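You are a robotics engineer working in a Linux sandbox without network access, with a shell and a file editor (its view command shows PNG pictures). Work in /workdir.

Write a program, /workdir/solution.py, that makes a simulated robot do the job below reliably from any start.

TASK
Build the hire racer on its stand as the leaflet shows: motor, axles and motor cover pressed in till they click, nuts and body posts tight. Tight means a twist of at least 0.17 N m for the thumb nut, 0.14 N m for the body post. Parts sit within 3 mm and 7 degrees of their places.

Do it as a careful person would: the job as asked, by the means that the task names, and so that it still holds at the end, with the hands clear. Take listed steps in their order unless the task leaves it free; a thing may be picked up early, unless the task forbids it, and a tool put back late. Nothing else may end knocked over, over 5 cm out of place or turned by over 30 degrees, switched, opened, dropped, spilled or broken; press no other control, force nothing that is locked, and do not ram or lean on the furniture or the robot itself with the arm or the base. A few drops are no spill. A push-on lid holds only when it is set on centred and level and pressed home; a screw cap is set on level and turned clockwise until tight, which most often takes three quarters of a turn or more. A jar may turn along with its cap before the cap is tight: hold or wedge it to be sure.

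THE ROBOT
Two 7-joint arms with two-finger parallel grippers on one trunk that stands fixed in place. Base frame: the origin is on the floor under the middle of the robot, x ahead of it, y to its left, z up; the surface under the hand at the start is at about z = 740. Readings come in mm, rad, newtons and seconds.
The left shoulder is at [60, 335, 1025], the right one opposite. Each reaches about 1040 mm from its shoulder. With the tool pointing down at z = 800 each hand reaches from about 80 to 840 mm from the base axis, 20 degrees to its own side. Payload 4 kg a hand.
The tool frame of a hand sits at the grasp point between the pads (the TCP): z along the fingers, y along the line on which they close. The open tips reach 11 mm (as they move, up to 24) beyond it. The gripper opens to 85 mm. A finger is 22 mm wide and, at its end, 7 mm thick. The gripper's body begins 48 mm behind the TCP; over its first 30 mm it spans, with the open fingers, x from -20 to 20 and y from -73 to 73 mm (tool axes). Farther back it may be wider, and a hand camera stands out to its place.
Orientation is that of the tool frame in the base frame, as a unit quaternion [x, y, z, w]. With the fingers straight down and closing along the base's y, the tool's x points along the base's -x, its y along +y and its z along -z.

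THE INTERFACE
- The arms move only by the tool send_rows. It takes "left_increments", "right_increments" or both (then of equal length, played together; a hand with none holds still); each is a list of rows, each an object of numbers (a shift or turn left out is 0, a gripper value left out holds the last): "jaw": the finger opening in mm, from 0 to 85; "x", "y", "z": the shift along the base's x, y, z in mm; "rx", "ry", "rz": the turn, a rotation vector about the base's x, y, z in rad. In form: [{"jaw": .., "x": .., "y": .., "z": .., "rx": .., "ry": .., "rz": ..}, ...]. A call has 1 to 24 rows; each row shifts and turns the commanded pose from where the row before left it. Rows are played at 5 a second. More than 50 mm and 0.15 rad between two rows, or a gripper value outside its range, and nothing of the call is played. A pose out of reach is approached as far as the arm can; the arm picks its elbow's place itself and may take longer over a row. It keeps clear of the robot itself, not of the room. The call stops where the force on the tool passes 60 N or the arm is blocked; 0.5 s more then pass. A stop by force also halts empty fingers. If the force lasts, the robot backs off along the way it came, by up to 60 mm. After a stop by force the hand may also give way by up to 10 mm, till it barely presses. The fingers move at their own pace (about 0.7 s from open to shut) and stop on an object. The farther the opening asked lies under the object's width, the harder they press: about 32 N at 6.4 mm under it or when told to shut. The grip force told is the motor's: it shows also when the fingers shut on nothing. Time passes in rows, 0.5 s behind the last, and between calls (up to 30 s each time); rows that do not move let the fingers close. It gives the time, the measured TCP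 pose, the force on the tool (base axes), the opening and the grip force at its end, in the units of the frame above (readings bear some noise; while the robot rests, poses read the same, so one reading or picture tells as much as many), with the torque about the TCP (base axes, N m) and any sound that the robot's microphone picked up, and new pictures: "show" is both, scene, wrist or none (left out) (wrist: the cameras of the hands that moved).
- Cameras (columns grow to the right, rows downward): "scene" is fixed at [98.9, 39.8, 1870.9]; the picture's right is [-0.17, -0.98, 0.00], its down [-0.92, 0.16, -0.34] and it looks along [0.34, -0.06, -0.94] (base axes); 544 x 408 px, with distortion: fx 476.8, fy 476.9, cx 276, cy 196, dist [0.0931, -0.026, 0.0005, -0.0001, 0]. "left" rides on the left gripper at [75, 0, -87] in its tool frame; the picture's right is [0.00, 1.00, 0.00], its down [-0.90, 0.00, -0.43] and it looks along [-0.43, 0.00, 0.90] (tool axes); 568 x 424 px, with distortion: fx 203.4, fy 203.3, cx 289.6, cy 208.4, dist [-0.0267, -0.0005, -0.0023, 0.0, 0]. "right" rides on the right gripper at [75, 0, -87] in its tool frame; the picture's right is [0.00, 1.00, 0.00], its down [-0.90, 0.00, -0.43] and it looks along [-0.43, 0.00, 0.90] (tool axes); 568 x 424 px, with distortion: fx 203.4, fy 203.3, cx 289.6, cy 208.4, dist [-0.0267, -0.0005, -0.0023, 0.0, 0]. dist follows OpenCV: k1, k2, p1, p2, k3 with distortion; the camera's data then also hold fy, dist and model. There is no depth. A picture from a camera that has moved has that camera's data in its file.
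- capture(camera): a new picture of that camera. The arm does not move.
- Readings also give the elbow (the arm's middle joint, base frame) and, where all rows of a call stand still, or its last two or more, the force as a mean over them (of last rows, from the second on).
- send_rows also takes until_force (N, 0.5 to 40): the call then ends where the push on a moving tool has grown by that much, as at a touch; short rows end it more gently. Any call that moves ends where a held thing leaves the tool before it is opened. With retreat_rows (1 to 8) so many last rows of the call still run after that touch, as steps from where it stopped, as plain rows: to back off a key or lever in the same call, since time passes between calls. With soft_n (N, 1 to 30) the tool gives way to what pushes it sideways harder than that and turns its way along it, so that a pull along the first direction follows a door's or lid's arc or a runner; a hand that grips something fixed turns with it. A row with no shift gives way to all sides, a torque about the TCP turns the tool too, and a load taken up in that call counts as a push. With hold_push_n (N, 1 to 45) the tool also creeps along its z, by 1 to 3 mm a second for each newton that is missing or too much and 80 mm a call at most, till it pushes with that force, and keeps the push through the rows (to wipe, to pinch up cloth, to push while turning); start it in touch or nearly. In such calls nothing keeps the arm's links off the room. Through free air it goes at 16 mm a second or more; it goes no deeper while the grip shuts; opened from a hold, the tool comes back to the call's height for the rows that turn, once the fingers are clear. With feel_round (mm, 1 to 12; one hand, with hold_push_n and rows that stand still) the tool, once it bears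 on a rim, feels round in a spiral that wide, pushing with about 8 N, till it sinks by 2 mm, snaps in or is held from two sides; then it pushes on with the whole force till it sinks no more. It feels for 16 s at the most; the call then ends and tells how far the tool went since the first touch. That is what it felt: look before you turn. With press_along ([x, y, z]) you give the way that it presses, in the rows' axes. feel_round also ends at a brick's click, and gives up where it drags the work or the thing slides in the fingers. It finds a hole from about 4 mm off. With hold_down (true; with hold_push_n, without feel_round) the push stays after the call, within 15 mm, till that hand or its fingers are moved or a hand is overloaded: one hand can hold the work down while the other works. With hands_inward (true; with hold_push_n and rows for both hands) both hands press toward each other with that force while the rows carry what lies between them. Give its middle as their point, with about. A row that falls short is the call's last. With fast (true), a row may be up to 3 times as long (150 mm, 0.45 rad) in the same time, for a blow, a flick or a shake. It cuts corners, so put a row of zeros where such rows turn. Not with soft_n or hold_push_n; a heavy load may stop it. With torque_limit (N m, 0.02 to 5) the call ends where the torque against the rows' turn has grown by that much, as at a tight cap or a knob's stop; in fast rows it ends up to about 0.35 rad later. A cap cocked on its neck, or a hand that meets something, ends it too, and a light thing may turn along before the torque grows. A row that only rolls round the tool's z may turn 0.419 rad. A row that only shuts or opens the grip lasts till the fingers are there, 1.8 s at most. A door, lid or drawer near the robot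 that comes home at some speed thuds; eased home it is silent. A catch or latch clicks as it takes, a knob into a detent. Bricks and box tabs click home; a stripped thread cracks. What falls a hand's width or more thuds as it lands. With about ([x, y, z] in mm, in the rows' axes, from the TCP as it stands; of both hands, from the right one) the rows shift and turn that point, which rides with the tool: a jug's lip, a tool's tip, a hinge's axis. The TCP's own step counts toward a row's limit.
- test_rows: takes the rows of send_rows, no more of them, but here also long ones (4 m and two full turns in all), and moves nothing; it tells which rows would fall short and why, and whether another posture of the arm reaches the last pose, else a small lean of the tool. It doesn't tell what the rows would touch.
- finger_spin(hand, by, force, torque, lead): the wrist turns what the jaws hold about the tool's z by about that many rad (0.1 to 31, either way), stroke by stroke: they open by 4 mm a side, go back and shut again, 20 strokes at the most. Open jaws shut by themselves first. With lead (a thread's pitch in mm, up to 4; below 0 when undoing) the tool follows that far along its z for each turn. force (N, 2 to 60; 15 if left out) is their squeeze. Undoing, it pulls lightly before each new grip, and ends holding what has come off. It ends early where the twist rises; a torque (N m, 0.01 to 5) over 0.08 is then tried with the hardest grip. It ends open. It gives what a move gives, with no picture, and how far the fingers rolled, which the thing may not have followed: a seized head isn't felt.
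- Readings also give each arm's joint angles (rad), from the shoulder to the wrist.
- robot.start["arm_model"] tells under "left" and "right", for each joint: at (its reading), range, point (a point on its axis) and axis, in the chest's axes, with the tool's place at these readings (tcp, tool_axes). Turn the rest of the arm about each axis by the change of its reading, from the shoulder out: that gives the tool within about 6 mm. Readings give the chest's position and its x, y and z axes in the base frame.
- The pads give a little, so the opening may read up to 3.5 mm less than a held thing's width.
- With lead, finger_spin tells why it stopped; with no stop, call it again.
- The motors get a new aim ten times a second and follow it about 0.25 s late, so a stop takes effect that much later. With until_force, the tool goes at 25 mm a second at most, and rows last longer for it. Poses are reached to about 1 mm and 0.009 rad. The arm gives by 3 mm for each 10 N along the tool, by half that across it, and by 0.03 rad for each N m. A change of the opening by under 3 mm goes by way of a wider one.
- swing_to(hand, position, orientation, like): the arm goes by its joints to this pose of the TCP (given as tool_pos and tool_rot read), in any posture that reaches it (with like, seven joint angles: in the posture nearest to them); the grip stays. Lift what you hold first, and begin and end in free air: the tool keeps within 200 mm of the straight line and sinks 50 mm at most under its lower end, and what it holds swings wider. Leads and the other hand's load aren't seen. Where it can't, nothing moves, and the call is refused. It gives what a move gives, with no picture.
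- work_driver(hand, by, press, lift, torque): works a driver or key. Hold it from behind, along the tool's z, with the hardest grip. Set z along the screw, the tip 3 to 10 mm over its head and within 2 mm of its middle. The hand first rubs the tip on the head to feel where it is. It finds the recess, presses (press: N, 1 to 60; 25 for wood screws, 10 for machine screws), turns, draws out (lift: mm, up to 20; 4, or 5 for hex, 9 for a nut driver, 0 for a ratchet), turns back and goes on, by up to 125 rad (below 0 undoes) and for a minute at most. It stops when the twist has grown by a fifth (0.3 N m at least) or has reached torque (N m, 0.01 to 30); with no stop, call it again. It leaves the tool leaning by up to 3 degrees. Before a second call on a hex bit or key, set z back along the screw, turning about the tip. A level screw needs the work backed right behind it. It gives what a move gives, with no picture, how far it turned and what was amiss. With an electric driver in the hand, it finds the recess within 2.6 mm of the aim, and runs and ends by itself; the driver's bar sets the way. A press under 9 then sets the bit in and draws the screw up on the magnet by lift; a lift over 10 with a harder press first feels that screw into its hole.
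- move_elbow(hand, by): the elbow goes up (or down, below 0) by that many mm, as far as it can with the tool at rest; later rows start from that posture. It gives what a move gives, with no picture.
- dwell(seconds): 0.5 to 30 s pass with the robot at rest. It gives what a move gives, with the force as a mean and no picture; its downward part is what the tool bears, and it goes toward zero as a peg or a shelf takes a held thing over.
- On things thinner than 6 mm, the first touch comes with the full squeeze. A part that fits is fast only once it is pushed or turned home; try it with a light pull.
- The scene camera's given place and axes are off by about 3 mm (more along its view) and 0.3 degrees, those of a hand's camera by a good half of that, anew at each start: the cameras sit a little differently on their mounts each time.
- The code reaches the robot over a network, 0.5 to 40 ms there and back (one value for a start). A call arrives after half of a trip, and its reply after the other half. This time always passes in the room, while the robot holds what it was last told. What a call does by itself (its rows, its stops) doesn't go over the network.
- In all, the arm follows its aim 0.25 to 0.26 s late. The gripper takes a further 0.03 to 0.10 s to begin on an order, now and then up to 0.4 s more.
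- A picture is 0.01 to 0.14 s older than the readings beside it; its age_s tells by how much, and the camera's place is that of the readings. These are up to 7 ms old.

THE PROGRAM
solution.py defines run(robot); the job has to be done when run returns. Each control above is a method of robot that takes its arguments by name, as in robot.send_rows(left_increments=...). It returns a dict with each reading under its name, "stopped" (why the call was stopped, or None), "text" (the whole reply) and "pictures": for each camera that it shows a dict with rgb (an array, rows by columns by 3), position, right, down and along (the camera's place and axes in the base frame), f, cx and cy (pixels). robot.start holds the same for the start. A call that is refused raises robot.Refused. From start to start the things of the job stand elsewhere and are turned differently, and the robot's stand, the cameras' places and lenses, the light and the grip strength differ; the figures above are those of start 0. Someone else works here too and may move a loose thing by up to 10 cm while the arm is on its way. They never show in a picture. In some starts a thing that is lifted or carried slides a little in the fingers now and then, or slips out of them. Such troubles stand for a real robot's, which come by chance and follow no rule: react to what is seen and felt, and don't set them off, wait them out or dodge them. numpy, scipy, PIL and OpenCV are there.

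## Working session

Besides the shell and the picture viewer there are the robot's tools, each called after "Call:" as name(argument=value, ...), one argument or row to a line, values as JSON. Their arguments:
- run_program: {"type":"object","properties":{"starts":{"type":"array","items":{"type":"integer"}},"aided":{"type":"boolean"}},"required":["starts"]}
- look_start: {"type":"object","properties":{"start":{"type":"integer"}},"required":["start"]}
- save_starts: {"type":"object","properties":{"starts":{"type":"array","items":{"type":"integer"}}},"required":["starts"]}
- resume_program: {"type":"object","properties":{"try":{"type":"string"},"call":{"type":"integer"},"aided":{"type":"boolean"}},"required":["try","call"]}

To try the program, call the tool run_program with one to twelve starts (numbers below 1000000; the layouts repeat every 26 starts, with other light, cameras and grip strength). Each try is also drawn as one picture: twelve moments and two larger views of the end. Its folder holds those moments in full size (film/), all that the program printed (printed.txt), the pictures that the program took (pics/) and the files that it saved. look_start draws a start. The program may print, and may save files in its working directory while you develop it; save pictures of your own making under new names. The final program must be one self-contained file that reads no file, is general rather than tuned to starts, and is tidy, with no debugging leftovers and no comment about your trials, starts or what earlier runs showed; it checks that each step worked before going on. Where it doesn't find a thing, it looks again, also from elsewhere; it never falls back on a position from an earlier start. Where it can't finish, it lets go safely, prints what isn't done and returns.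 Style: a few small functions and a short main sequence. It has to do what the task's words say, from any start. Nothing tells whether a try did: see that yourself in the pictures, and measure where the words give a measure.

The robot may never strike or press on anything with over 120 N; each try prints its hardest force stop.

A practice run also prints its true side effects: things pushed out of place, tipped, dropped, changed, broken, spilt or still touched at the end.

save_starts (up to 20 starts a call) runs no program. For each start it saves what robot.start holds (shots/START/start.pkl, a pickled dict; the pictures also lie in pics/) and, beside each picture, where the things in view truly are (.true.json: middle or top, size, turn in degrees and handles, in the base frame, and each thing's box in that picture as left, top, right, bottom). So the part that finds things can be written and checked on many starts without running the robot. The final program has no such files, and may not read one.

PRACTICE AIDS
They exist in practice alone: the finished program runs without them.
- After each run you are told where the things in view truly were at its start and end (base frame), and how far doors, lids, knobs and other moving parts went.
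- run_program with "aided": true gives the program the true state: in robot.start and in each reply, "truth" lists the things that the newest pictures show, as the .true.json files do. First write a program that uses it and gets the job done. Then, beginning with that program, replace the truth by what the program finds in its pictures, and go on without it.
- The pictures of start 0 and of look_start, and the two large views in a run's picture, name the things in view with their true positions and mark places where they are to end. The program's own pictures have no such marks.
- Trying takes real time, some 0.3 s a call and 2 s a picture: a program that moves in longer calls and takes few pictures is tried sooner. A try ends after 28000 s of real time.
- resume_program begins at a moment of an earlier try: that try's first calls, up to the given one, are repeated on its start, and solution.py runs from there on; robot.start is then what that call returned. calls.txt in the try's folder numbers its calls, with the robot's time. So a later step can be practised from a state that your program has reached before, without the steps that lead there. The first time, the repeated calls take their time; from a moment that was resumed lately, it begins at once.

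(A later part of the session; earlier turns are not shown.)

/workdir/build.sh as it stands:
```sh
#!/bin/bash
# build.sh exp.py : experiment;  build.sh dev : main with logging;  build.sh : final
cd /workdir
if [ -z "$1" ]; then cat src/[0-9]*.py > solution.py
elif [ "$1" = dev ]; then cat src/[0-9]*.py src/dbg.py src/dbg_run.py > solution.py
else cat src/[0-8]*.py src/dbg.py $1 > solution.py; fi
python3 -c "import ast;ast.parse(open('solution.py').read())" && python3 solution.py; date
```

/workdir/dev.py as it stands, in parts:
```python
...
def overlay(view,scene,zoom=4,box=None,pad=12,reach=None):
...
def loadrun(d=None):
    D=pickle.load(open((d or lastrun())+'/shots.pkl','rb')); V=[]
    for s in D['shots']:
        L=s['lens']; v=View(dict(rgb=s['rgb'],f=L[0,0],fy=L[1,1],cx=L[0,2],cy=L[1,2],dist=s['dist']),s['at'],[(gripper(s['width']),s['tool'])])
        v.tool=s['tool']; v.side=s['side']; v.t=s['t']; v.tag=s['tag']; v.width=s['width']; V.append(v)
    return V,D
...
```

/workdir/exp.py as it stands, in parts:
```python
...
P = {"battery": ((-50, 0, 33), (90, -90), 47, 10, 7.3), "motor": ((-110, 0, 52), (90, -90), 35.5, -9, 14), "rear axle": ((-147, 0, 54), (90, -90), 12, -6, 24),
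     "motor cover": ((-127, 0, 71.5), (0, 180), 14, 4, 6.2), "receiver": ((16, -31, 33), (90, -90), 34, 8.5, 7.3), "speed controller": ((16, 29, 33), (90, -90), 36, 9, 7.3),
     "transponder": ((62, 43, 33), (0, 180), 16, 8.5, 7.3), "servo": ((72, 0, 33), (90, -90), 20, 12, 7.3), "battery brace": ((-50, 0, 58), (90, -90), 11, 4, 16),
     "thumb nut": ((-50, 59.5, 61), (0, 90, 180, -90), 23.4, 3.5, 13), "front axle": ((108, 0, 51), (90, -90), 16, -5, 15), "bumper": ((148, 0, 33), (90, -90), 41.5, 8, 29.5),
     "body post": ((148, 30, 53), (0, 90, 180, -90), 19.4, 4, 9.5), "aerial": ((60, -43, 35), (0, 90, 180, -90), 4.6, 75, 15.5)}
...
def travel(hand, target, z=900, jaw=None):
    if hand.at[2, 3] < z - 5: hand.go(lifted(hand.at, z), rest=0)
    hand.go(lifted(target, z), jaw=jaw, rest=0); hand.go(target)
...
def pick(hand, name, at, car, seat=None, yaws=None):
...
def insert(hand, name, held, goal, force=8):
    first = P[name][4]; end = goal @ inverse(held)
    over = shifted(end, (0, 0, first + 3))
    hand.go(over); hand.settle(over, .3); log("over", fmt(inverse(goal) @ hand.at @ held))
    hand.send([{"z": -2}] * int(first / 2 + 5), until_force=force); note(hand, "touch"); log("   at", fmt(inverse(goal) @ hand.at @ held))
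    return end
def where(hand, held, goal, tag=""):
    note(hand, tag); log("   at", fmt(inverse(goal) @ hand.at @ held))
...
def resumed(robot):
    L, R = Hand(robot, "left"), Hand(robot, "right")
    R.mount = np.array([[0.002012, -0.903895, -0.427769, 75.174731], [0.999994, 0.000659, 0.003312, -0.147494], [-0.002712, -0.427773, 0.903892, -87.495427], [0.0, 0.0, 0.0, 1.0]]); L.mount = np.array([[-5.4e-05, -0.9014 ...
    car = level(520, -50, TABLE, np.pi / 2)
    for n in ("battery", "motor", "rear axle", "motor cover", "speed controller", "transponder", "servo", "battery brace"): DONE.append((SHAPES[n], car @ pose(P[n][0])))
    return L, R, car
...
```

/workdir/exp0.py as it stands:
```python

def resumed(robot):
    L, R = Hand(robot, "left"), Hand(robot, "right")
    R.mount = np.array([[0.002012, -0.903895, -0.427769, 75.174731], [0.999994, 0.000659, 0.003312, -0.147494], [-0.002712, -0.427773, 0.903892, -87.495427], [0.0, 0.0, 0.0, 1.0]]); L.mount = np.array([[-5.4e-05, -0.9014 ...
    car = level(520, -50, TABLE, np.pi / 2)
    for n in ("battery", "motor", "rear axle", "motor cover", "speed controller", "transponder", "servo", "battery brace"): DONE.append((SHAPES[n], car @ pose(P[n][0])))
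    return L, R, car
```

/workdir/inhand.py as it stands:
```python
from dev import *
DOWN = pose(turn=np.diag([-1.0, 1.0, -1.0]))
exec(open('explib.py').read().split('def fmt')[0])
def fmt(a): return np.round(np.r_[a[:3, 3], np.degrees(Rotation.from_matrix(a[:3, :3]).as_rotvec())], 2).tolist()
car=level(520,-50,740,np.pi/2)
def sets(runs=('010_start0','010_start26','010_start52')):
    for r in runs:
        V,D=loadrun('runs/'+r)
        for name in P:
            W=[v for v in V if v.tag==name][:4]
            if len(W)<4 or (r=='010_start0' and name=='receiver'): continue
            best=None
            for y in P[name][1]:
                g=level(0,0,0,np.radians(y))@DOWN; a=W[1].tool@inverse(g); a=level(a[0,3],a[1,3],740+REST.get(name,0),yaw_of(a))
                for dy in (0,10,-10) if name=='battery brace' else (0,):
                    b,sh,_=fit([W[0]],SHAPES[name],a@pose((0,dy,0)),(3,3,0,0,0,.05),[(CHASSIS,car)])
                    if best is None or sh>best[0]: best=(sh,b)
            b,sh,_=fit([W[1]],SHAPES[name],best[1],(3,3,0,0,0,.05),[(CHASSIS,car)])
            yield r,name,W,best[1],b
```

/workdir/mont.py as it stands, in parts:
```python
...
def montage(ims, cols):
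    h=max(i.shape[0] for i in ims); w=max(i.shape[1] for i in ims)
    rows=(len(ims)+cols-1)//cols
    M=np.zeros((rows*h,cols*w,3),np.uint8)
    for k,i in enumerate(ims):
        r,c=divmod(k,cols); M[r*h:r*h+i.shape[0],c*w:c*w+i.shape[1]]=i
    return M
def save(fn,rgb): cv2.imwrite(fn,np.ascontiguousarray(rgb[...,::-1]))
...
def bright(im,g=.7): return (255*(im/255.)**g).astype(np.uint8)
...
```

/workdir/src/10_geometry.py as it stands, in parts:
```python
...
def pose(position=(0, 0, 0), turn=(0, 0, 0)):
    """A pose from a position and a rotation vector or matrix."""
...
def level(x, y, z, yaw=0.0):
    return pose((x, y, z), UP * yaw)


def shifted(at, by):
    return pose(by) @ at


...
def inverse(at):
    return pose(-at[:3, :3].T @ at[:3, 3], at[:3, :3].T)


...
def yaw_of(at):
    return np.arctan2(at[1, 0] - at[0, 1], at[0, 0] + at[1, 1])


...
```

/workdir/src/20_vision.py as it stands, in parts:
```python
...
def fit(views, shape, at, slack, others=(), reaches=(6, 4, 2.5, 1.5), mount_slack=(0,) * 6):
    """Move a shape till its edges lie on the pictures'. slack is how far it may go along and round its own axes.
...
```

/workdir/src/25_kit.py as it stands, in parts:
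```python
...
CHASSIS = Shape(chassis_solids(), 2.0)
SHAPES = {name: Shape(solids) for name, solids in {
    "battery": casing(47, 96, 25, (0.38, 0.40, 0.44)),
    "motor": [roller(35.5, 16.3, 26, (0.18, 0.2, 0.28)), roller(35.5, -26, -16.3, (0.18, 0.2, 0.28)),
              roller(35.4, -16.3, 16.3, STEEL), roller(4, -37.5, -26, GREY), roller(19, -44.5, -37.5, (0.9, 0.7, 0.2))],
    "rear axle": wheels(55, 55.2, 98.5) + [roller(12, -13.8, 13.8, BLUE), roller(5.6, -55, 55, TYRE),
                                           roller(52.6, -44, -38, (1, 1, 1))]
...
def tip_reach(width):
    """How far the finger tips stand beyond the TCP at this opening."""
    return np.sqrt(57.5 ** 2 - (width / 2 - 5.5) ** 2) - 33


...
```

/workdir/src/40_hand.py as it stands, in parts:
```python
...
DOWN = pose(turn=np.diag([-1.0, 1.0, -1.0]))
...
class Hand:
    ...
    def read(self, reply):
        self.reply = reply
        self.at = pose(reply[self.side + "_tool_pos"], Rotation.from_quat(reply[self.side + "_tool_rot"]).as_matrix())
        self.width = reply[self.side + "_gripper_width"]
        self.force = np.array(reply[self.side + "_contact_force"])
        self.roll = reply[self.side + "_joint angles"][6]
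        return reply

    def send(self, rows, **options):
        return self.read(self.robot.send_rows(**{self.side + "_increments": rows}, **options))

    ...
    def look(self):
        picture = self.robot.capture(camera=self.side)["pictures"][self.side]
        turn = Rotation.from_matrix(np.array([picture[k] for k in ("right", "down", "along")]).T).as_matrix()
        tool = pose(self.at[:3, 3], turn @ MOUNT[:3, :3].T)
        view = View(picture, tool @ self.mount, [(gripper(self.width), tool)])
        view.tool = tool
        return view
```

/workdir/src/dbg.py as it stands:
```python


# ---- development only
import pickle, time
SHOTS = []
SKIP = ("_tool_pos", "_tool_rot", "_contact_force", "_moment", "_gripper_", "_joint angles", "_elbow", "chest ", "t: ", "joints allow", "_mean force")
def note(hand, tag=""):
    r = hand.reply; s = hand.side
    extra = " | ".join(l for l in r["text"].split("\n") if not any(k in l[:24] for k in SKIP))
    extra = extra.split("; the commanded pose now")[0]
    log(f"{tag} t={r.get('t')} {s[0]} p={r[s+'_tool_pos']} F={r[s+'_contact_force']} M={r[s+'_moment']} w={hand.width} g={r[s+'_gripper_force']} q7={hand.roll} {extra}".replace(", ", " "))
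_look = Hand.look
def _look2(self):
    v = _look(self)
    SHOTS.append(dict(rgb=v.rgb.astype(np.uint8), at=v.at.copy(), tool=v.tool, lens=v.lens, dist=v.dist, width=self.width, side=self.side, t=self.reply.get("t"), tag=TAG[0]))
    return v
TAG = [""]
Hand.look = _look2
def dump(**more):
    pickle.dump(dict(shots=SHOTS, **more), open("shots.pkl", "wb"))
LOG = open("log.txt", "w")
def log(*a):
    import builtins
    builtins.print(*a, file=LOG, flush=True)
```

```bash
cd /workdir; d=$(ls -d runs/* | tail -1); echo $d; cat $d/log.txt; tail -1 $d/calls.txt
```

```text
runs/011_start0
x 0.0 -0.1 0.2 0.0 -2.0 -2.0 | 0.0 -0.1 0.2 0.0 -2.0 -2.0 | 0.7 -0.3 0.0 0.0 -2.0 -2.0 | 1.8 0.2 0.1 0.0 -2.0 -2.0 | 1.7 0.2 0.2 0.0 -2.0 -2.0 | 1.8 0.2 0.2 0.0 -2.0 -2.0 | 1.8 0.2 0.2 0.0 -2.0 -2.0 | 1.9 -0.7 0.2 0.0 -2.0 -2.0 | 0.7 -0.4 0.3 0.0 -2.0 -2.0 | 0.7 -0.5 0.3 0.0 -2.0 -2.0 | 0.7 -0.5 0.3 0.0 -2.0 -2.0 | 0.7 -0.5 0.3 0.0 -2.0 -2.0 | -0.3 -0.3 0.3 0.0 -2.0 -2.0 | -0.2 -0.3 0.3 0.0 -2.0 -2.0 | -0.2 -0.3 0.3 0.0 -2.0 -2.0 | -0.8 -0.2 0.4 0.0 -2.0 -0.0 | -0.8 -0.4 0.1 0.0 -2.0 -2.0 | -1.6 -0.3 -0.1 0.0 -2.0 -0.0 | -1.6 -0.5 -0.2 0.0 -2.0 -2.0 | -1.6 -0.5 -0.2 0.0 -2.0 -2.0 | -0.6 -0.5 -0.3 0.0 -2.0 -2.0 | -0.7 -0.4 -0.4 0.0 -2.0 -2.0 | -0.7 -0.5 -0.3 0.0 -2.0 -2.0 | 0.3 -0.8 -0.2 0.0 -2.0 -2.0
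y 0.0 0.1 0.0 0.0 0.0 0.0 | 0.0 0.1 0.0 0.0 0.0 0.0 | 0.4 1.1 0.1 0.0 0.0 0.0 | 0.4 1.0 0.1 0.0 0.0 0.0 | -0.7 2.3 0.3 0.0 0.0 0.0 | -0.6 2.2 0.4 0.0 0.0 0.0 | 0.4 1.9 0.2 0.0 0.0 0.0 | 0.4 2.0 0.1 0.0 0.0 0.0 | 0.2 1.0 0.2 0.0 0.0 0.0 | 0.2 1.1 0.3 0.0 0.0 0.0 | 0.2 1.0 0.2 0.0 0.0 0.0 | -0.1 -0.1 -0.1 0.0 0.0 0.0 | 0.0 0.0 0.0 0.0 0.0 0.0 | -0.1 0.0 0.0 0.0 0.0 0.0 | -0.1 0.0 0.0 0.0 0.0 0.0 | 0.0 -1.1 -0.1 0.0 0.0 0.0 | 0.0 -1.0 -0.1 0.0 0.0 0.0 | 0.0 -1.0 -0.1 0.0 0.0 0.0 | 0.0 -1.0 -0.1 0.0 0.0 0.0 | 0.0 -1.0 -0.1 0.0 0.0 0.0 | 0.0 -1.0 -0.1 0.0 0.0 0.0 | 0.1 -0.1 0.3 0.0 0.0 0.0 | 0.0 -0.2 0.2 0.0 0.0 0.0 | 0.1 -0.1 0.3 0.0 0.0 0.0
z 0.1 1.1 -2.2 -0.0 2.0 2.0 | 0.0 1.2 -4.2 0.0 2.0 0.0 | 0.0 0.0 -6.3 0.0 2.0 0.0 | 0.1 -0.1 -7.7 0.0 2.0 0.0 | 0.0 0.1 -10.0 0.0 2.0 0.0 | 0.0 0.2 -12.1 0.0 2.0 0.0 | -0.2 0.0 -14.2 0.0 2.0 0.0 | -0.5 0.0 -16.2 0.0 2.0 0.0
rz 0.8 0.5 0.1 -0.0 0.0 10.0 | 0.9 0.5 0.4 -0.0 0.0 8.0 | 0.9 0.5 0.4 -0.0 0.0 8.0 | 0.0 0.5 0.2 -0.1 0.0 18.0 | 0.1 0.5 0.3 -0.1 0.0 18.0 | 0.1 0.5 0.2 -0.1 0.0 20.0 | 0.1 0.5 0.3 -0.1 0.0 20.0 | 0.0 0.5 0.3 -0.0 0.0 10.0 | 0.1 0.5 0.3 -0.0 0.0 10.0 | 0.1 0.5 0.3 -0.0 0.0 10.0 | 0.0 0.5 0.2 0.0 0.0 0.0 | 0.0 0.5 0.2 -0.0 0.0 2.0 | 0.0 0.5 0.2 -0.0 0.0 2.0 | 0.0 0.5 0.2 0.0 2.0 -8.0 | 0.0 0.5 0.2 0.0 2.0 -8.0 | 0.0 0.5 0.2 0.0 2.0 -8.0 | 0.0 0.5 0.2 0.0 2.0 -8.0 | 0.8 0.3 0.1 -0.0 0.0 2.0 | 0.7 0.2 0.0 -0.0 0.0 2.0 | 0.7 0.3 0.1 -0.0 0.0 2.0
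still 0.0 -0.1 -0.1 0.0 0.0 0.0 | 0.0 -0.1 -0.1 0.0 0.0 0.0 | 0.0 -0.1 -0.1 0.0 0.0 0.0
dither -0.9 -0.2 -0.4 -4.0 -0.0 2.0 | 0.2 -0.2 0.4 -2.0 -0.0 2.0 | 0.5 0.8 0.3 4.0 0.0 4.0 | 1.3 1.1 0.0 4.0 0.0 4.0 | 0.4 1.4 1.5 4.0 -2.0 2.0 | 0.7 0.9 0.9 4.0 0.0 4.0
thumb nut seen [-0.28, 0.19, 0.0, 0.0, 0.0, 0.0] 0.7160493827160493
shut t=453.7 r p=[363.2 -263.3 767.4] F=[0.3 -1.1 -0.1] M=[-0.01 -0.01 -0.01] w=23.9 g=31.8 q7=-0.101 
  tight [-0.58, -0.47, 0.26, -0.0, -0.34, 0.22] 0.76 free [-5.17, -0.16, -5.42, 0.52, 2.0, 0.2] 0.94
  by table fit [-0.31, -0.51, 0.26, -0.0, -0.34, 0.23]
car [-0.09, 0.66, 0.0, 0.0, 0.0, -0.04] 0.4863013698630137
over [0.5, 0.35, 16.26, -0.36, -0.03, -0.14]
touch t=468.1 r p=[459.8 -94.1 841.0] F=[-0.8 -0.4 -0.3] M=[0.02 -0.04 0.03] w=23.9 g=32.0 q7=0.89 stopped in row 7 (right hand): the force on the tool changed by as much as was asked
   at [1.9, 0.05, 6.76, -0.36, -0.03, -0.14]
414 468.2 s capture
```

```bash
cd /workdir
cat > exp1.py <<'E'
def run(robot):
    L, R, car = resumed(robot)
    try:
        name = "thumb nut"; goal = car @ pose(P[name][0])
        grip = level(0, 0, 3.5 + tip_reach(23.4), np.pi) @ DOWN
        held = inverse(grip) @ pose((-.45, -.3, .26))
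        R.send([{"z": 8}]); R.look()
        insert(R, name, held, goal, 3); R.look()
        R.send([{"z": 0}] * 4, hold_push_n=4); where(R, held, goal, "push4")
        for k in range(4):
            R.send([{"rz": -.2}] * 4, hold_push_n=4, torque_limit=.15); where(R, held, goal, "turn")
            if R.reply["stopped"]: break
        R.look()
        for k in range(3):
            R.read(robot.finger_spin(hand="right", by=12, force=15, torque=.2, lead=.8)); where(R, held, goal, "spin"); R.look()
            if R.reply["stopped"]: break
        R.send([{"z": 40}]); R.look()
    finally:
        dump()
E
cat explib.py exp0.py exp1.py > exp.py; ./build.sh exp.py
```

```text
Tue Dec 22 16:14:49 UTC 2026
```

Call:
resume_program(
  try="runs/011_start0",
  call=414,
)

```text
start 0: the program ran to its end; ended at 646 s after 25 calls; force stops 0; side effects: none; picture: runs/012_start0/film.png
truly, at the start (base frame, mm): short battery middle [374.0, 379.0, 752.0], turned -146.0 degrees; steering servo middle [465.0, 302.0, 756.0], turned -95.0 degrees; speed controller middle [594.0, 160.0, 750.0], turned -120.0 degrees; radio receiver middle [493.0, 382.0, 748.0], turned 56.0 degrees; lap transponder middle [552.0, 327.0, 747.0], turned -158.0 degrees; battery brace middle [458.0, 121.0, 747.0], turned 93.0 degrees; foam bumper middle [765.0, 287.0, 750.0], turned 112.0 degrees; aerial tube middle [617.0, -264.0, 803.0], turned -95.0 degrees; electric motor middle [441.0, -309.0, 758.0], turned -68.0 degrees; rear axle middle [442.0, -436.0, 768.0], turned -70.0 degrees; front axle middle [396.0, -85.0, 766.0], turned -5.0 degrees; motor cover middle [776.0, -408.0, 748.0], turned -103.0 degrees; thumb nut middle [641.0, -60.0, 747.0], turned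 57.0 degrees; thumb nut middle [363.0, -264.0, 747.0], turned -59.0 degrees; body post middle [419.0, -532.0, 771.0], turned -1.0 degrees; body post middle [645.0, -191.0, 771.0], turned 74.0 degrees
truly, at the end (base frame, mm): short battery middle [520.0, -100.0, 785.0], turned 90.0 degrees; steering servo middle [520.0, 22.0, 789.0], turned -90.0 degrees; speed controller middle [491.0, -34.0, 783.0], turned 90.0 degrees; radio receiver middle [568.0, 414.0, 748.0], turned 59.0 degrees; lap transponder middle [477.0, 12.0, 780.0], turned 90.0 degrees; battery brace middle [519.0, -101.0, 808.0], turned 0.0 degrees; foam bumper middle [765.0, 287.0, 750.0], turned 112.0 degrees; aerial tube middle [617.0, -264.0, 803.0], turned -95.0 degrees; rear axle middle [519.0, -197.0, 794.0], turned -91.0 degrees; front axle middle [396.0, -85.0, 766.0], turned -5.0 degrees; motor cover middle [519.0, -177.0, 820.0], turned 89.0 degrees; thumb nut middle [641.0, -60.0, 747.0], turned 57.0 degrees; thumb nut middle [460.0, -100.0, 809.0], turned -50.0 degrees; body post middle [419.0, -532.0, 771.0], turned -1.0 degrees; pan car chassis middle [520.0, -49.0, 794.0], turned -90.0 degrees; peg board middle [608.0, -341.0, 753.0], turned -95.0 degrees
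```

```bash
cd /workdir; d=$(ls -d runs/* | tail -1); echo $d; cat $d/log.txt; tail -1 $d/calls.txt
```

```text
runs/012_start0
over [0.95, 0.2, 15.9, 0.0, 0.0, 0.08]
touch t=475.7 r p=[459.8 -99.2 840.0] F=[0.3 0.2 -0.3] M=[-0.03 -0.01 0.0] w=24.4 g=31.4 q7=0.883 stopped in row 4 (right hand): the force on the tool changed by as much as was asked
   at [0.35, 0.48, 11.59, 0.16, 0.0, 0.08]
push4 t=477.0 r p=[460.2 -99.2 839.7] F=[-1.0 -1.2 3.0] M=[-0.03 0.04 0.01] w=24.4 g=32.3 q7=0.881 
   at [0.27, -0.0, 11.3, -0.0, 0.16, 0.08]
turn t=478.8 r p=[460.2 -99.1 837.3] F=[-0.7 -3.1 -0.1] M=[-0.05 0.02 -0.01] w=24.4 g=31.8 q7=0.23 
   at [0.23, 0.48, 8.9, -0.0, 0.33, -45.95]
turn t=480.5 r p=[460.2 -99.3 833.3] F=[-2.4 -4.1 4.3] M=[-0.02 -0.04 0.06] w=24.4 g=31.8 q7=-0.412 
   at [0.31, 0.87, 4.9, -0.0, 0.36, -91.95]
turn t=482.2 r p=[460.2 -99.5 833.2] F=[-1.7 -3.1 2.6] M=[-0.02 0.0 0.0] w=24.4 g=31.6 q7=-1.049 
   at [0.67, 0.93, 4.8, 0.21, 0.21, -137.65]
turn t=483.9 r p=[460.0 -99.6 833.1] F=[-0.5 -3.7 2.2] M=[-0.01 0.02 0.01] w=24.4 g=31.4 q7=-1.698 
   at [0.91, 0.81, 4.7, -0.12, -0.12, 176.51]
spin t=540.8 r p=[460.0 -100.3 832.1] F=[0.7 0.2 0.1] M=[0.01 -0.01 0.02] w=36.0 g=0.0 q7=-1.299 fingers rolled: 12.008 | strokes: 6
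   at [0.23, 0.81, 3.7, 0.66, -0.66, -150.82]
spin t=598.0 r p=[460.3 -99.9 830.9] F=[-0.6 0.0 1.0] M=[-0.02 0.0 0.0] w=36.0 g=0.0 q7=-0.869 fingers rolled: 12.008 | strokes: 6
   at [0.5, 0.51, 2.49, 0.68, -1.07, -118.6]
spin t=645.5 r p=[459.8 -99.7 829.8] F=[-0.4 0.6 0.6] M=[-0.02 -0.01 0.04] w=36.7 g=0.0 q7=-2.971 fingers rolled: 12.008 | strokes: 5
   at [0.75, -0.28, 1.41, -1.09, 0.73, 93.32]
439 646.3 s capture
```

```bash
cd /workdir && cat > t.py <<'E'
from dev import *
V,D=loadrun()
save('v/a.png',montage([bright(cv2.resize(v.rgb.astype(np.uint8)[40:330,130:450],None,fx=1.5,fy=1.5,interpolation=cv2.INTER_CUBIC)) for v in V[1:]],3))
E
python3 t.py
```

```text
(no output)
```

View /workdir/v/a.png

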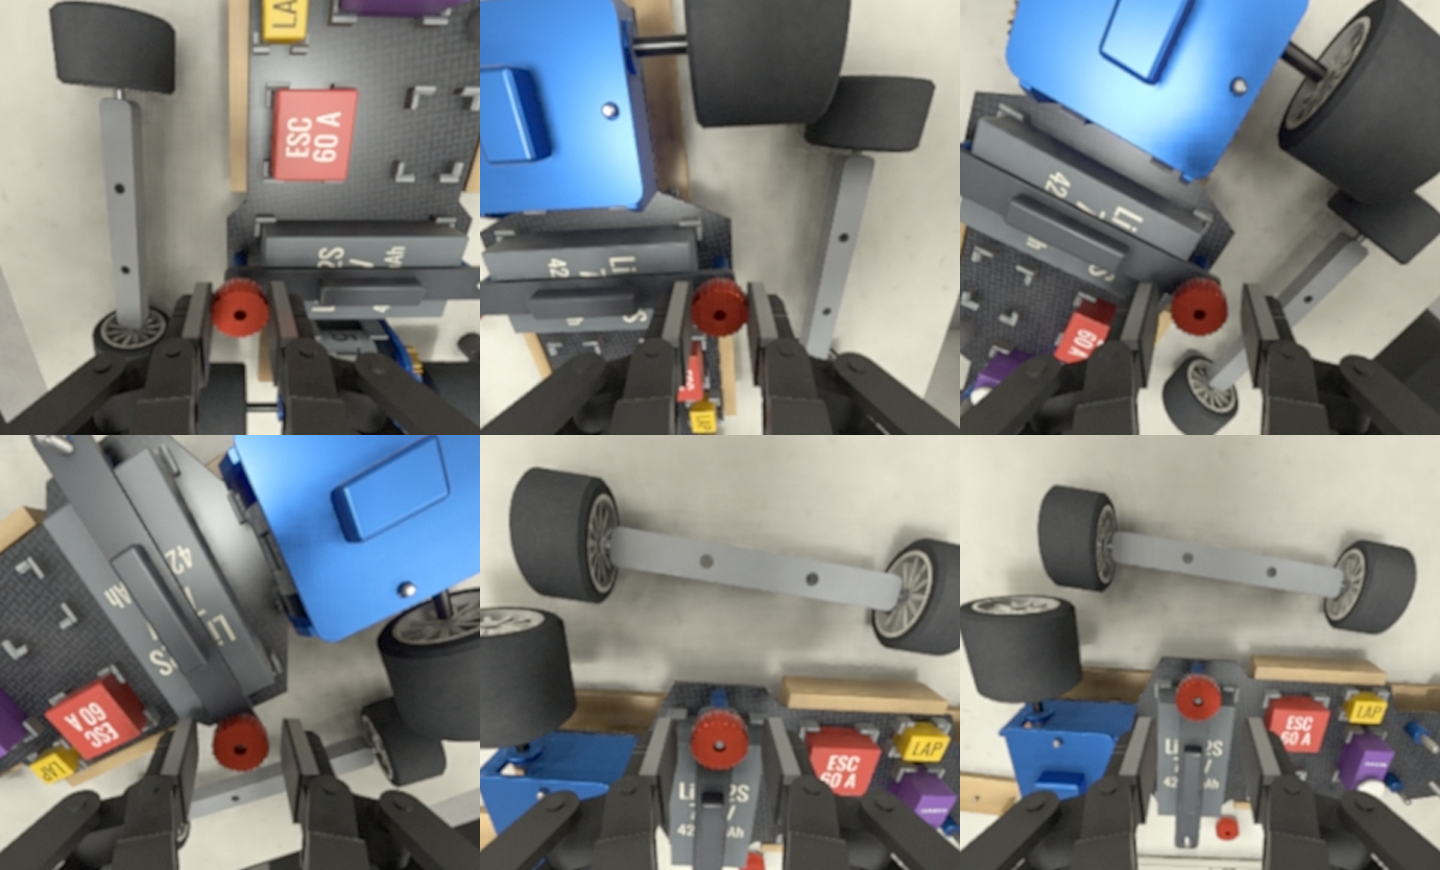

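```bash
cd /workdir && cat > t.py <<'E'
from inhand import *
V,D=loadrun()
done=[(SHAPES[n],car@pose(P[n][0])) for n in ("battery","motor cover","speed controller")]
L=[]
for v in V:
    c,sh,_=fit([v],CHASSIS,car,(2,2,0,0,0,.02),done,reaches=(3,2,1.5))
    g=c@pose(P['battery brace'][0]); best=[]
    for t in (0,-.05,.05):
        a,s,_=fit([v],SHAPES['battery brace'],g@pose((0,0,abs(t)*50),(t,0,0)),(.5,.5,3,.05,.01,.01),[(CHASSIS,c)]+done,reaches=(3,2,1.5)); best.append((s,a))
    s,a=max(best,key=lambda b:b[0])
    gn=c@pose(P['thumb nut'][0]); n,sn,_=fit([v],SHAPES['thumb nut'],gn@pose((0,0,3)),(.2,.2,4,0,0,0),[(CHASSIS,c),(SHAPES['battery brace'],a)]+done)
    print(v.t,'car',fmt(inverse(car)@c),'brace',fmt(inverse(g)@a),round(s,2),'nut',fmt(inverse(gn)@n)[:3],round(sn,2))
    L.append(overlay(v,[(SHAPES['battery brace'],a),(SHAPES['thumb nut'],n)],460))
save('v/a.png',montage(L[-3:],3))
E
python3 t.py; python3 - <<'E'
import json,glob
for f in sorted(glob.glob('/workdir/runs/012_start0/pics/*true*'))[:3]: print(f)
E
ls runs/012_start0 runs/012_start0/film
```

```text
468.9 car [-0.13, 0.7, 0.0, 0.0, 0.0, 0.01] brace [-1.06, -1.14, -1.21, -1.4, 0.82, 0.68] 0.7 nut [0.02, 0.01, 12.1] 0.75
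475.7 car [-0.31, 0.78, 0.0, 0.0, 0.0, 0.02] brace [-1.17, -1.32, -1.15, -1.18, 0.76, 0.68] 0.66 nut [-0.11, -0.13, -0.09] 0.21
483.9 car [0.39, 0.55, 0.0, 0.0, 0.0, -0.32] brace [0.15, -1.21, -1.84, -1.44, -0.53, 0.41] 0.63 nut [0.31, -0.11, 4.57] 0.66
540.8 car [-0.23, 0.2, 0.0, 0.0, 0.0, -0.41] brace [0.48, -0.56, -0.98, -0.81, -0.85, 0.02] 0.64 nut [0.43, 0.28, 2.36] 0.76
598.0 car [-0.1, 0.39, 0.0, 0.0, 0.0, -0.27] brace [0.1, -0.42, -0.37, -0.26, -0.15, 0.05] 0.75 nut [0.25, 0.37, 1.03] 0.7
645.5 car [0.35, 0.74, 0.0, 0.0, 0.0, -0.42] brace [-0.91, 0.05, 0.89, -1.12, -0.13, 0.58] 0.73 nut [-0.39, -0.33, 0.33] 0.77
646.3 car [0.84, 0.69, 0.0, 0.0, 0.0, -0.33] brace [-0.73, -0.29, 4.46, -2.87, 0.03, 0.22] 0.8 nut [-0.02, -0.17, 1.1] 0.8
runs/012_start0:
calls.txt
film
film.png
log.txt
pics
printed.txt
shots.pkl
solution.py

runs/012_start0/film:
00_367s.png
01_386s.png
02_407s.png
03_407s.png
04_429s.png
05_453s.png
06_477s.png
07_541s.png
08_598s.png
09_598s.png
10_646s.png
11_646s.png
```

View /workdir/v/a.png

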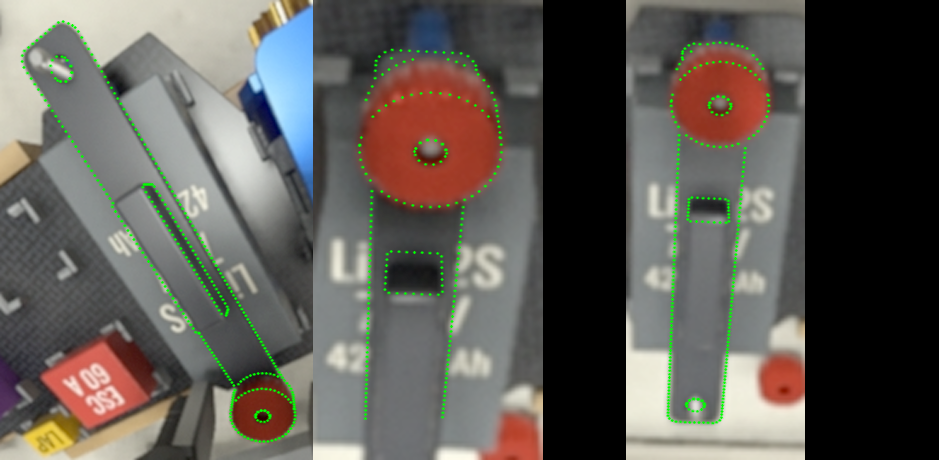

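```bash
cd /workdir
cat >> exp0.py <<'E'
def truth(hand):
    r = hand.robot.capture(camera=hand.side)
    log("   truth", [(t["name"][-6:], t["centre"], t["yaw"], t["tilt"], t["foot_top_z"]) for t in r["truth"] if t["name"] in ("battery brace", "thumb nut", "body post", "aerial tube", "foam bumper", "front axle") and np.hypot(t["centre"][0] - 520, 0) < 70 and t["centre"][1] > -130])
def rollto(hand, q, step=.41, dz=0, **kw):
    by = q - hand.roll; n = max(1, int(np.ceil(abs(by) / step)))
    rows = [{"rz": -hand.sign * by / n, "z": dz / n}] * n
    for k in range(0, n, 24):
        if hand.send(rows[k:k + 24], **kw)["stopped"]: break
E
cat > exp1.py <<'E'
def run(robot):
    L, R, car = resumed(robot)
    try:
        name = "thumb nut"; goal = car @ pose((-50, 59.5, 62))
        R.send([{"z": -40}]); rollto(R, 2.9); note(R); truth(R)
        R.send([{"jaw": 0}])
        for k in range(11):
            R.send([{"rz": -.1}] * 5, torque_limit=.2); note(R, "turn")
            if k % 2 == 0 or R.reply["stopped"]: truth(R)
            if R.reply["stopped"]: break
        R.read(robot.dwell(seconds=1)); note(R)
        R.send([{"jaw": 36}]); R.send([{"z": 40}]); truth(R); R.look()
        held, goal, grip = pick(R, name, level(641, -60, 740), car, seat=(-50, -59.5, 62), yaws=(-60,))
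        over = shifted(goal @ inverse(held), (0, 0, 30)); travel(R, over); rollto(R, 2.8)
        goal = level(*goal[:3, 3], yaw_of(R.at @ held))
        insert(R, name, held, goal, 3); truth(R)
        for k in range(7):
            if k:
                R.send([{"jaw": 33}]); rollto(R, 2.8); R.send([{"jaw": 21}]); note(R, "grip")
            rollto(R, -2.8, torque_limit=.1, **(dict(hold_push_n=4, step=.3) if k == 0 else dict(dz=-.6))); note(R, "stroke"); truth(R)
            if R.reply["stopped"]: break
        R.read(robot.finger_spin(hand="right", by=4, force=15, torque=.22, lead=.8)); note(R, "spin"); truth(R)
        R.send([{"z": 40}]); R.look()
    finally:
        dump()
E
cat explib.py exp0.py exp1.py > exp.py; ./build.sh exp.py
```

```text
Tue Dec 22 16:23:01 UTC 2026
```

Call:
resume_program(
  try="runs/012_start0",
  call=439,
  aided=true,
)

```text
start 0: the program ran to its end; ended at 779 s after 98 calls; force stops 0; side effects: none; picture: runs/013_start0/film.png
truly, at the start (base frame, mm): short battery middle [374.0, 379.0, 752.0], turned -146.0 degrees; steering servo middle [465.0, 302.0, 756.0], turned -95.0 degrees; speed controller middle [594.0, 160.0, 750.0], turned -120.0 degrees; radio receiver middle [493.0, 382.0, 748.0], turned 56.0 degrees; lap transponder middle [552.0, 327.0, 747.0], turned -158.0 degrees; battery brace middle [458.0, 121.0, 747.0], turned 93.0 degrees; foam bumper middle [765.0, 287.0, 750.0], turned 112.0 degrees; aerial tube middle [617.0, -264.0, 803.0], turned -95.0 degrees; electric motor middle [441.0, -309.0, 758.0], turned -68.0 degrees; rear axle middle [442.0, -436.0, 768.0], turned -70.0 degrees; front axle middle [396.0, -85.0, 766.0], turned -5.0 degrees; motor cover middle [776.0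, -408.0, 748.0], turned -103.0 degrees; thumb nut middle [641.0, -60.0, 747.0], turned 57.0 degrees; thumb nut middle [363.0, -264.0, 747.0], turned -59.0 degrees; body post middle [419.0, -532.0, 771.0], turned -1.0 degrees; body post middle [645.0, -191.0, 771.0], turned 74.0 degrees
truly, at the end (base frame, mm): short battery middle [519.0, -100.0, 785.0], turned 89.0 degrees; steering servo middle [520.0, 22.0, 789.0], turned -91.0 degrees; speed controller middle [491.0, -34.0, 783.0], turned 89.0 degrees; radio receiver middle [568.0, 414.0, 748.0], turned 59.0 degrees; lap transponder middle [478.0, 12.0, 780.0], turned 90.0 degrees; battery brace middle [519.0, -101.0, 809.0], turned -1.0 degrees; foam bumper middle [765.0, 287.0, 750.0], turned 112.0 degrees; aerial tube middle [617.0, -264.0, 803.0], turned -95.0 degrees; electric motor middle [527.0, -160.0, 792.0], turned -91.0 degrees; rear axle middle [518.0, -197.0, 794.0], turned -91.0 degrees; front axle middle [396.0, -85.0, 766.0], turned -5.0 degrees; motor cover middle [518.0, -177.0, 820.0], turned 89.0 degrees; thumb nut middle [641.0, -60.0, 747.0], turned 57.0 degrees; thumb nut middle [460.0, -99.0, 808.0], turned 53.0 degrees; body post middle [419.0, -532.0, 771.0], turned -1.0 degrees; body post middle [645.0, -191.0, 771.0], turned 74.0 degrees
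```

```bash
cd /workdir; d=$(ls -d runs/* | tail -1); echo $d; cat $d/log.txt | sed 's/, / /g'; tail -1 $d/calls.txt
```

```text
runs/013_start0
 t=652.1 r p=[461.1 -99.6 829.4] F=[-0.1 -0.2 1.3] M=[0.02 0.06 0.0] w=37.2 g=0.1 q7=1.374 
   truth [(' brace' [519.0 -101.0 808.0] 0.0 4 [797.0 820.0]) ('mb nut' [460.0 -100.0 809.0] -50.0 0 [802.0 816.0])]
turn t=654.8 r p=[460.2 -99.8 829.2] F=[-1.7 -3.1 -0.6] M=[0.04 0.0 -0.01] w=24.1 g=31.8 q7=0.937 
   truth [(' brace' [520.0 -101.0 809.0] 0.0 5 [796.0 821.0]) ('mb nut' [460.0 -100.0 808.0] -79.0 0 [801.0 816.0])]
turn t=656.3 r p=[460.2 -99.7 829.2] F=[-2.2 -2.3 -0.1] M=[-0.01 -0.02 0.04] w=24.1 g=31.6 q7=0.508 
turn t=657.9 r p=[460.1 -99.7 829.1] F=[-2.1 0.2 0.6] M=[0.0 0.02 -0.01] w=24.1 g=31.5 q7=0.105 
   truth [(' brace' [519.0 -101.0 810.0] 0.0 6 [796.0 825.0]) ('mb nut' [460.0 -100.0 808.0] -136.0 0 [801.0 815.0])]
turn t=659.4 r p=[460.2 -99.6 829.0] F=[-0.9 0.3 -0.2] M=[0.01 0.01 -0.03] w=24.1 g=31.7 q7=-0.3 
turn t=661.7 r p=[460.3 -99.7 829.3] F=[0.0 0.4 0.1] M=[-0.01 -0.03 0.01] w=24.1 g=31.8 q7=-0.684 
   truth [(' brace' [519.0 -101.0 810.0] 0.0 6 [796.0 825.0]) ('mb nut' [460.0 -100.0 809.0] 166.0 0 [802.0 816.0])]
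turn t=663.3 r p=[460.2 -99.5 829.7] F=[0.0 -0.5 0.1] M=[-0.05 0.0 0.06] w=24.1 g=31.6 q7=-1.084 
turn t=664.8 r p=[460.2 -99.6 829.4] F=[-0.4 -0.3 -0.2] M=[0.03 -0.03 0.15] w=24.1 g=31.9 q7=-1.466 
   truth [(' brace' [519.0 -101.0 810.0] 0.0 6 [796.0 824.0]) ('mb nut' [460.0 -100.0 809.0] 109.0 0 [802.0 816.0])]
turn t=667.1 r p=[460.0 -99.9 829.2] F=[-0.4 1.1 -0.1] M=[0.02 -0.04 0.15] w=23.2 g=31.2 q7=-1.848 
turn t=669.2 r p=[459.6 -99.6 829.4] F=[0.6 -0.6 -1.1] M=[0.0 0.03 0.24] w=23.2 g=32.0 q7=-2.258 
   truth [(' brace' [519.0 -101.0 810.0] -1.0 6 [796.0 823.0]) ('mb nut' [460.0 -99.0 808.0] 64.0 0 [801.0 815.0])]
turn t=671.1 r p=[460.0 -99.1 830.0] F=[-0.5 -0.9 -0.7] M=[0.01 0.0 0.11] w=23.9 g=31.6 q7=-2.653 
turn t=672.5 r p=[459.7 -99.4 830.0] F=[-1.9 -0.3 0.3] M=[-0.03 0.02 -0.04] w=23.7 g=31.7 q7=-2.831 stopped in row 4 (right hand): the torque grew by the amount asked; the commanded pose is now the measured one
   truth [(' brace' [519.0 -101.0 809.0] -1.0 6 [796.0 823.0]) ('mb nut' [460.0 -99.0 808.0] 53.0 0 [801.0 815.0])]
 t=674.0 r p=[459.7 -99.4 830.0] F=[-0.4 -0.3 -0.2] M=[-0.04 -0.01 -0.04] w=23.7 g=31.6 q7=-2.829 
   truth [(' brace' [519.0 -101.0 809.0] -1.0 6 [796.0 823.0]) ('mb nut' [460.0 -99.0 808.0] 53.0 0 [801.0 815.0])]
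thumb nut seen [-0.53 0.18 0.0 0.0 0.0 0.0] 0.9642857142857143
shut t=693.8 r p=[562.6 -87.6 900.5] F=[0.0 0.2 0.3] M=[0.04 0.01 -0.01] w=0.1 g=25.0 q7=-3.063 
over [0.08 -0.69 15.71 0.07 0.02 -0.26]
touch t=711.6 r p=[496.8 -92.9 956.6] F=[-0.1 -0.5 0.2] M=[-0.03 -0.03 0.03] w=0.1 g=25.8 q7=1.267 
   at [-0.3 -0.1 -5.89 0.07 0.02 -0.26]
   truth [(' brace' [519.0 -101.0 809.0] -1.0 6 [796.0 823.0]) ('mb nut' [460.0 -99.0 808.0] 53.0 0 [801.0 815.0])]
stroke t=718.2 r p=[496.6 -93.0 906.9] F=[0.3 0.3 0.2] M=[0.05 -0.01 -0.03] w=0.1 g=25.5 q7=-2.204 
   truth [(' brace' [519.0 -101.0 809.0] -1.0 6 [796.0 823.0]) ('mb nut' [460.0 -99.0 808.0] 53.0 0 [801.0 815.0])]
grip t=725.3 r p=[496.5 -92.3 906.4] F=[-0.4 -0.1 0.3] M=[0.0 0.0 0.0] w=20.7 g=0.0 q7=2.044 
stroke t=729.6 r p=[496.1 -92.5 906.0] F=[-1.3 1.4 -0.6] M=[-0.01 -0.05 0.01] w=20.7 g=0.0 q7=-1.244 
   truth [(' brace' [519.0 -101.0 809.0] -1.0 6 [796.0 823.0]) ('mb nut' [460.0 -99.0 808.0] 53.0 0 [801.0 815.0])]
grip t=734.9 r p=[496.3 -93.4 906.1] F=[0.0 -0.8 0.1] M=[0.0 0.01 -0.04] w=20.8 g=0.0 q7=1.203 
stroke t=739.0 r p=[496.0 -93.6 904.4] F=[-0.7 0.2 0.9] M=[0.0 0.0 -0.02] w=20.8 g=0.1 q7=-1.178 
   truth [(' brace' [519.0 -101.0 809.0] -1.0 6 [796.0 823.0]) ('mb nut' [460.0 -99.0 808.0] 53.0 0 [801.0 815.0])]
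grip t=745.0 r p=[496.2 -92.8 905.7] F=[-0.4 0.2 -0.1] M=[-0.01 0.01 0.01] w=20.8 g=0.0 q7=1.183 
stroke t=748.5 r p=[496.8 -92.5 904.7] F=[0.9 0.3 0.4] M=[0.02 -0.01 0.01] w=20.8 g=0.1 q7=-1.183 
   truth [(' brace' [519.0 -101.0 809.0] -1.0 6 [796.0 823.0]) ('mb nut' [460.0 -99.0 808.0] 53.0 0 [801.0 815.0])]
grip t=753.9 r p=[496.1 -93.2 905.1] F=[0.6 0.0 -0.9] M=[-0.04 -0.01 0.0] w=20.8 g=0.0 q7=1.178 
stroke t=757.3 r p=[496.6 -92.7 903.2] F=[-0.4 -0.4 0.0] M=[-0.02 -0.05 0.0] w=20.8 g=0.1 q7=-1.175 
   truth [(' brace' [519.0 -101.0 809.0] -1.0 6 [796.0 823.0]) ('mb nut' [460.0 -99.0 808.0] 53.0 0 [801.0 815.0])]
grip t=762.6 r p=[496.4 -93.6 904.3] F=[-0.5 -0.7 0.4] M=[0.01 -0.01 -0.04] w=20.9 g=0.0 q7=1.175 
stroke t=766.7 r p=[496.8 -93.2 901.5] F=[-0.4 0.5 -0.5] M=[0.05 -0.03 -0.02] w=20.9 g=0.1 q7=-1.169 
   truth [(' brace' [519.0 -101.0 809.0] -1.0 6 [796.0 823.0]) ('mb nut' [460.0 -99.0 808.0] 53.0 0 [801.0 815.0])]
grip t=772.8 r p=[496.7 -92.6 902.0] F=[0.2 -0.6 0.6] M=[-0.02 0.0 -0.03] w=20.7 g=0.1 q7=1.182 
stroke t=776.2 r p=[496.4 -92.3 901.1] F=[0.1 -0.3 0.0] M=[0.01 0.01 -0.04] w=20.7 g=0.1 q7=-1.183 
   truth [(' brace' [519.0 -101.0 809.0] -1.0 6 [796.0 823.0]) ('mb nut' [460.0 -99.0 808.0] 53.0 0 [801.0 815.0])]
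spin t=778.6 r p=[496.7 -93.3 901.1] F=[0.4 -0.1 -0.1] M=[0.03 -0.03 0.0] w=0.0 g=26.0 q7=-1.183 fingers rolled: 0.0 | strokes: 0 | stopped: the jaws are shut and hold nothing
   truth [(' brace' [519.0 -101.0 809.0] -1.0 6 [796.0 823.0]) ('mb nut' [460.0 -99.0 808.0] 53.0 0 [801.0 815.0])]
537 779.4 s capture
```

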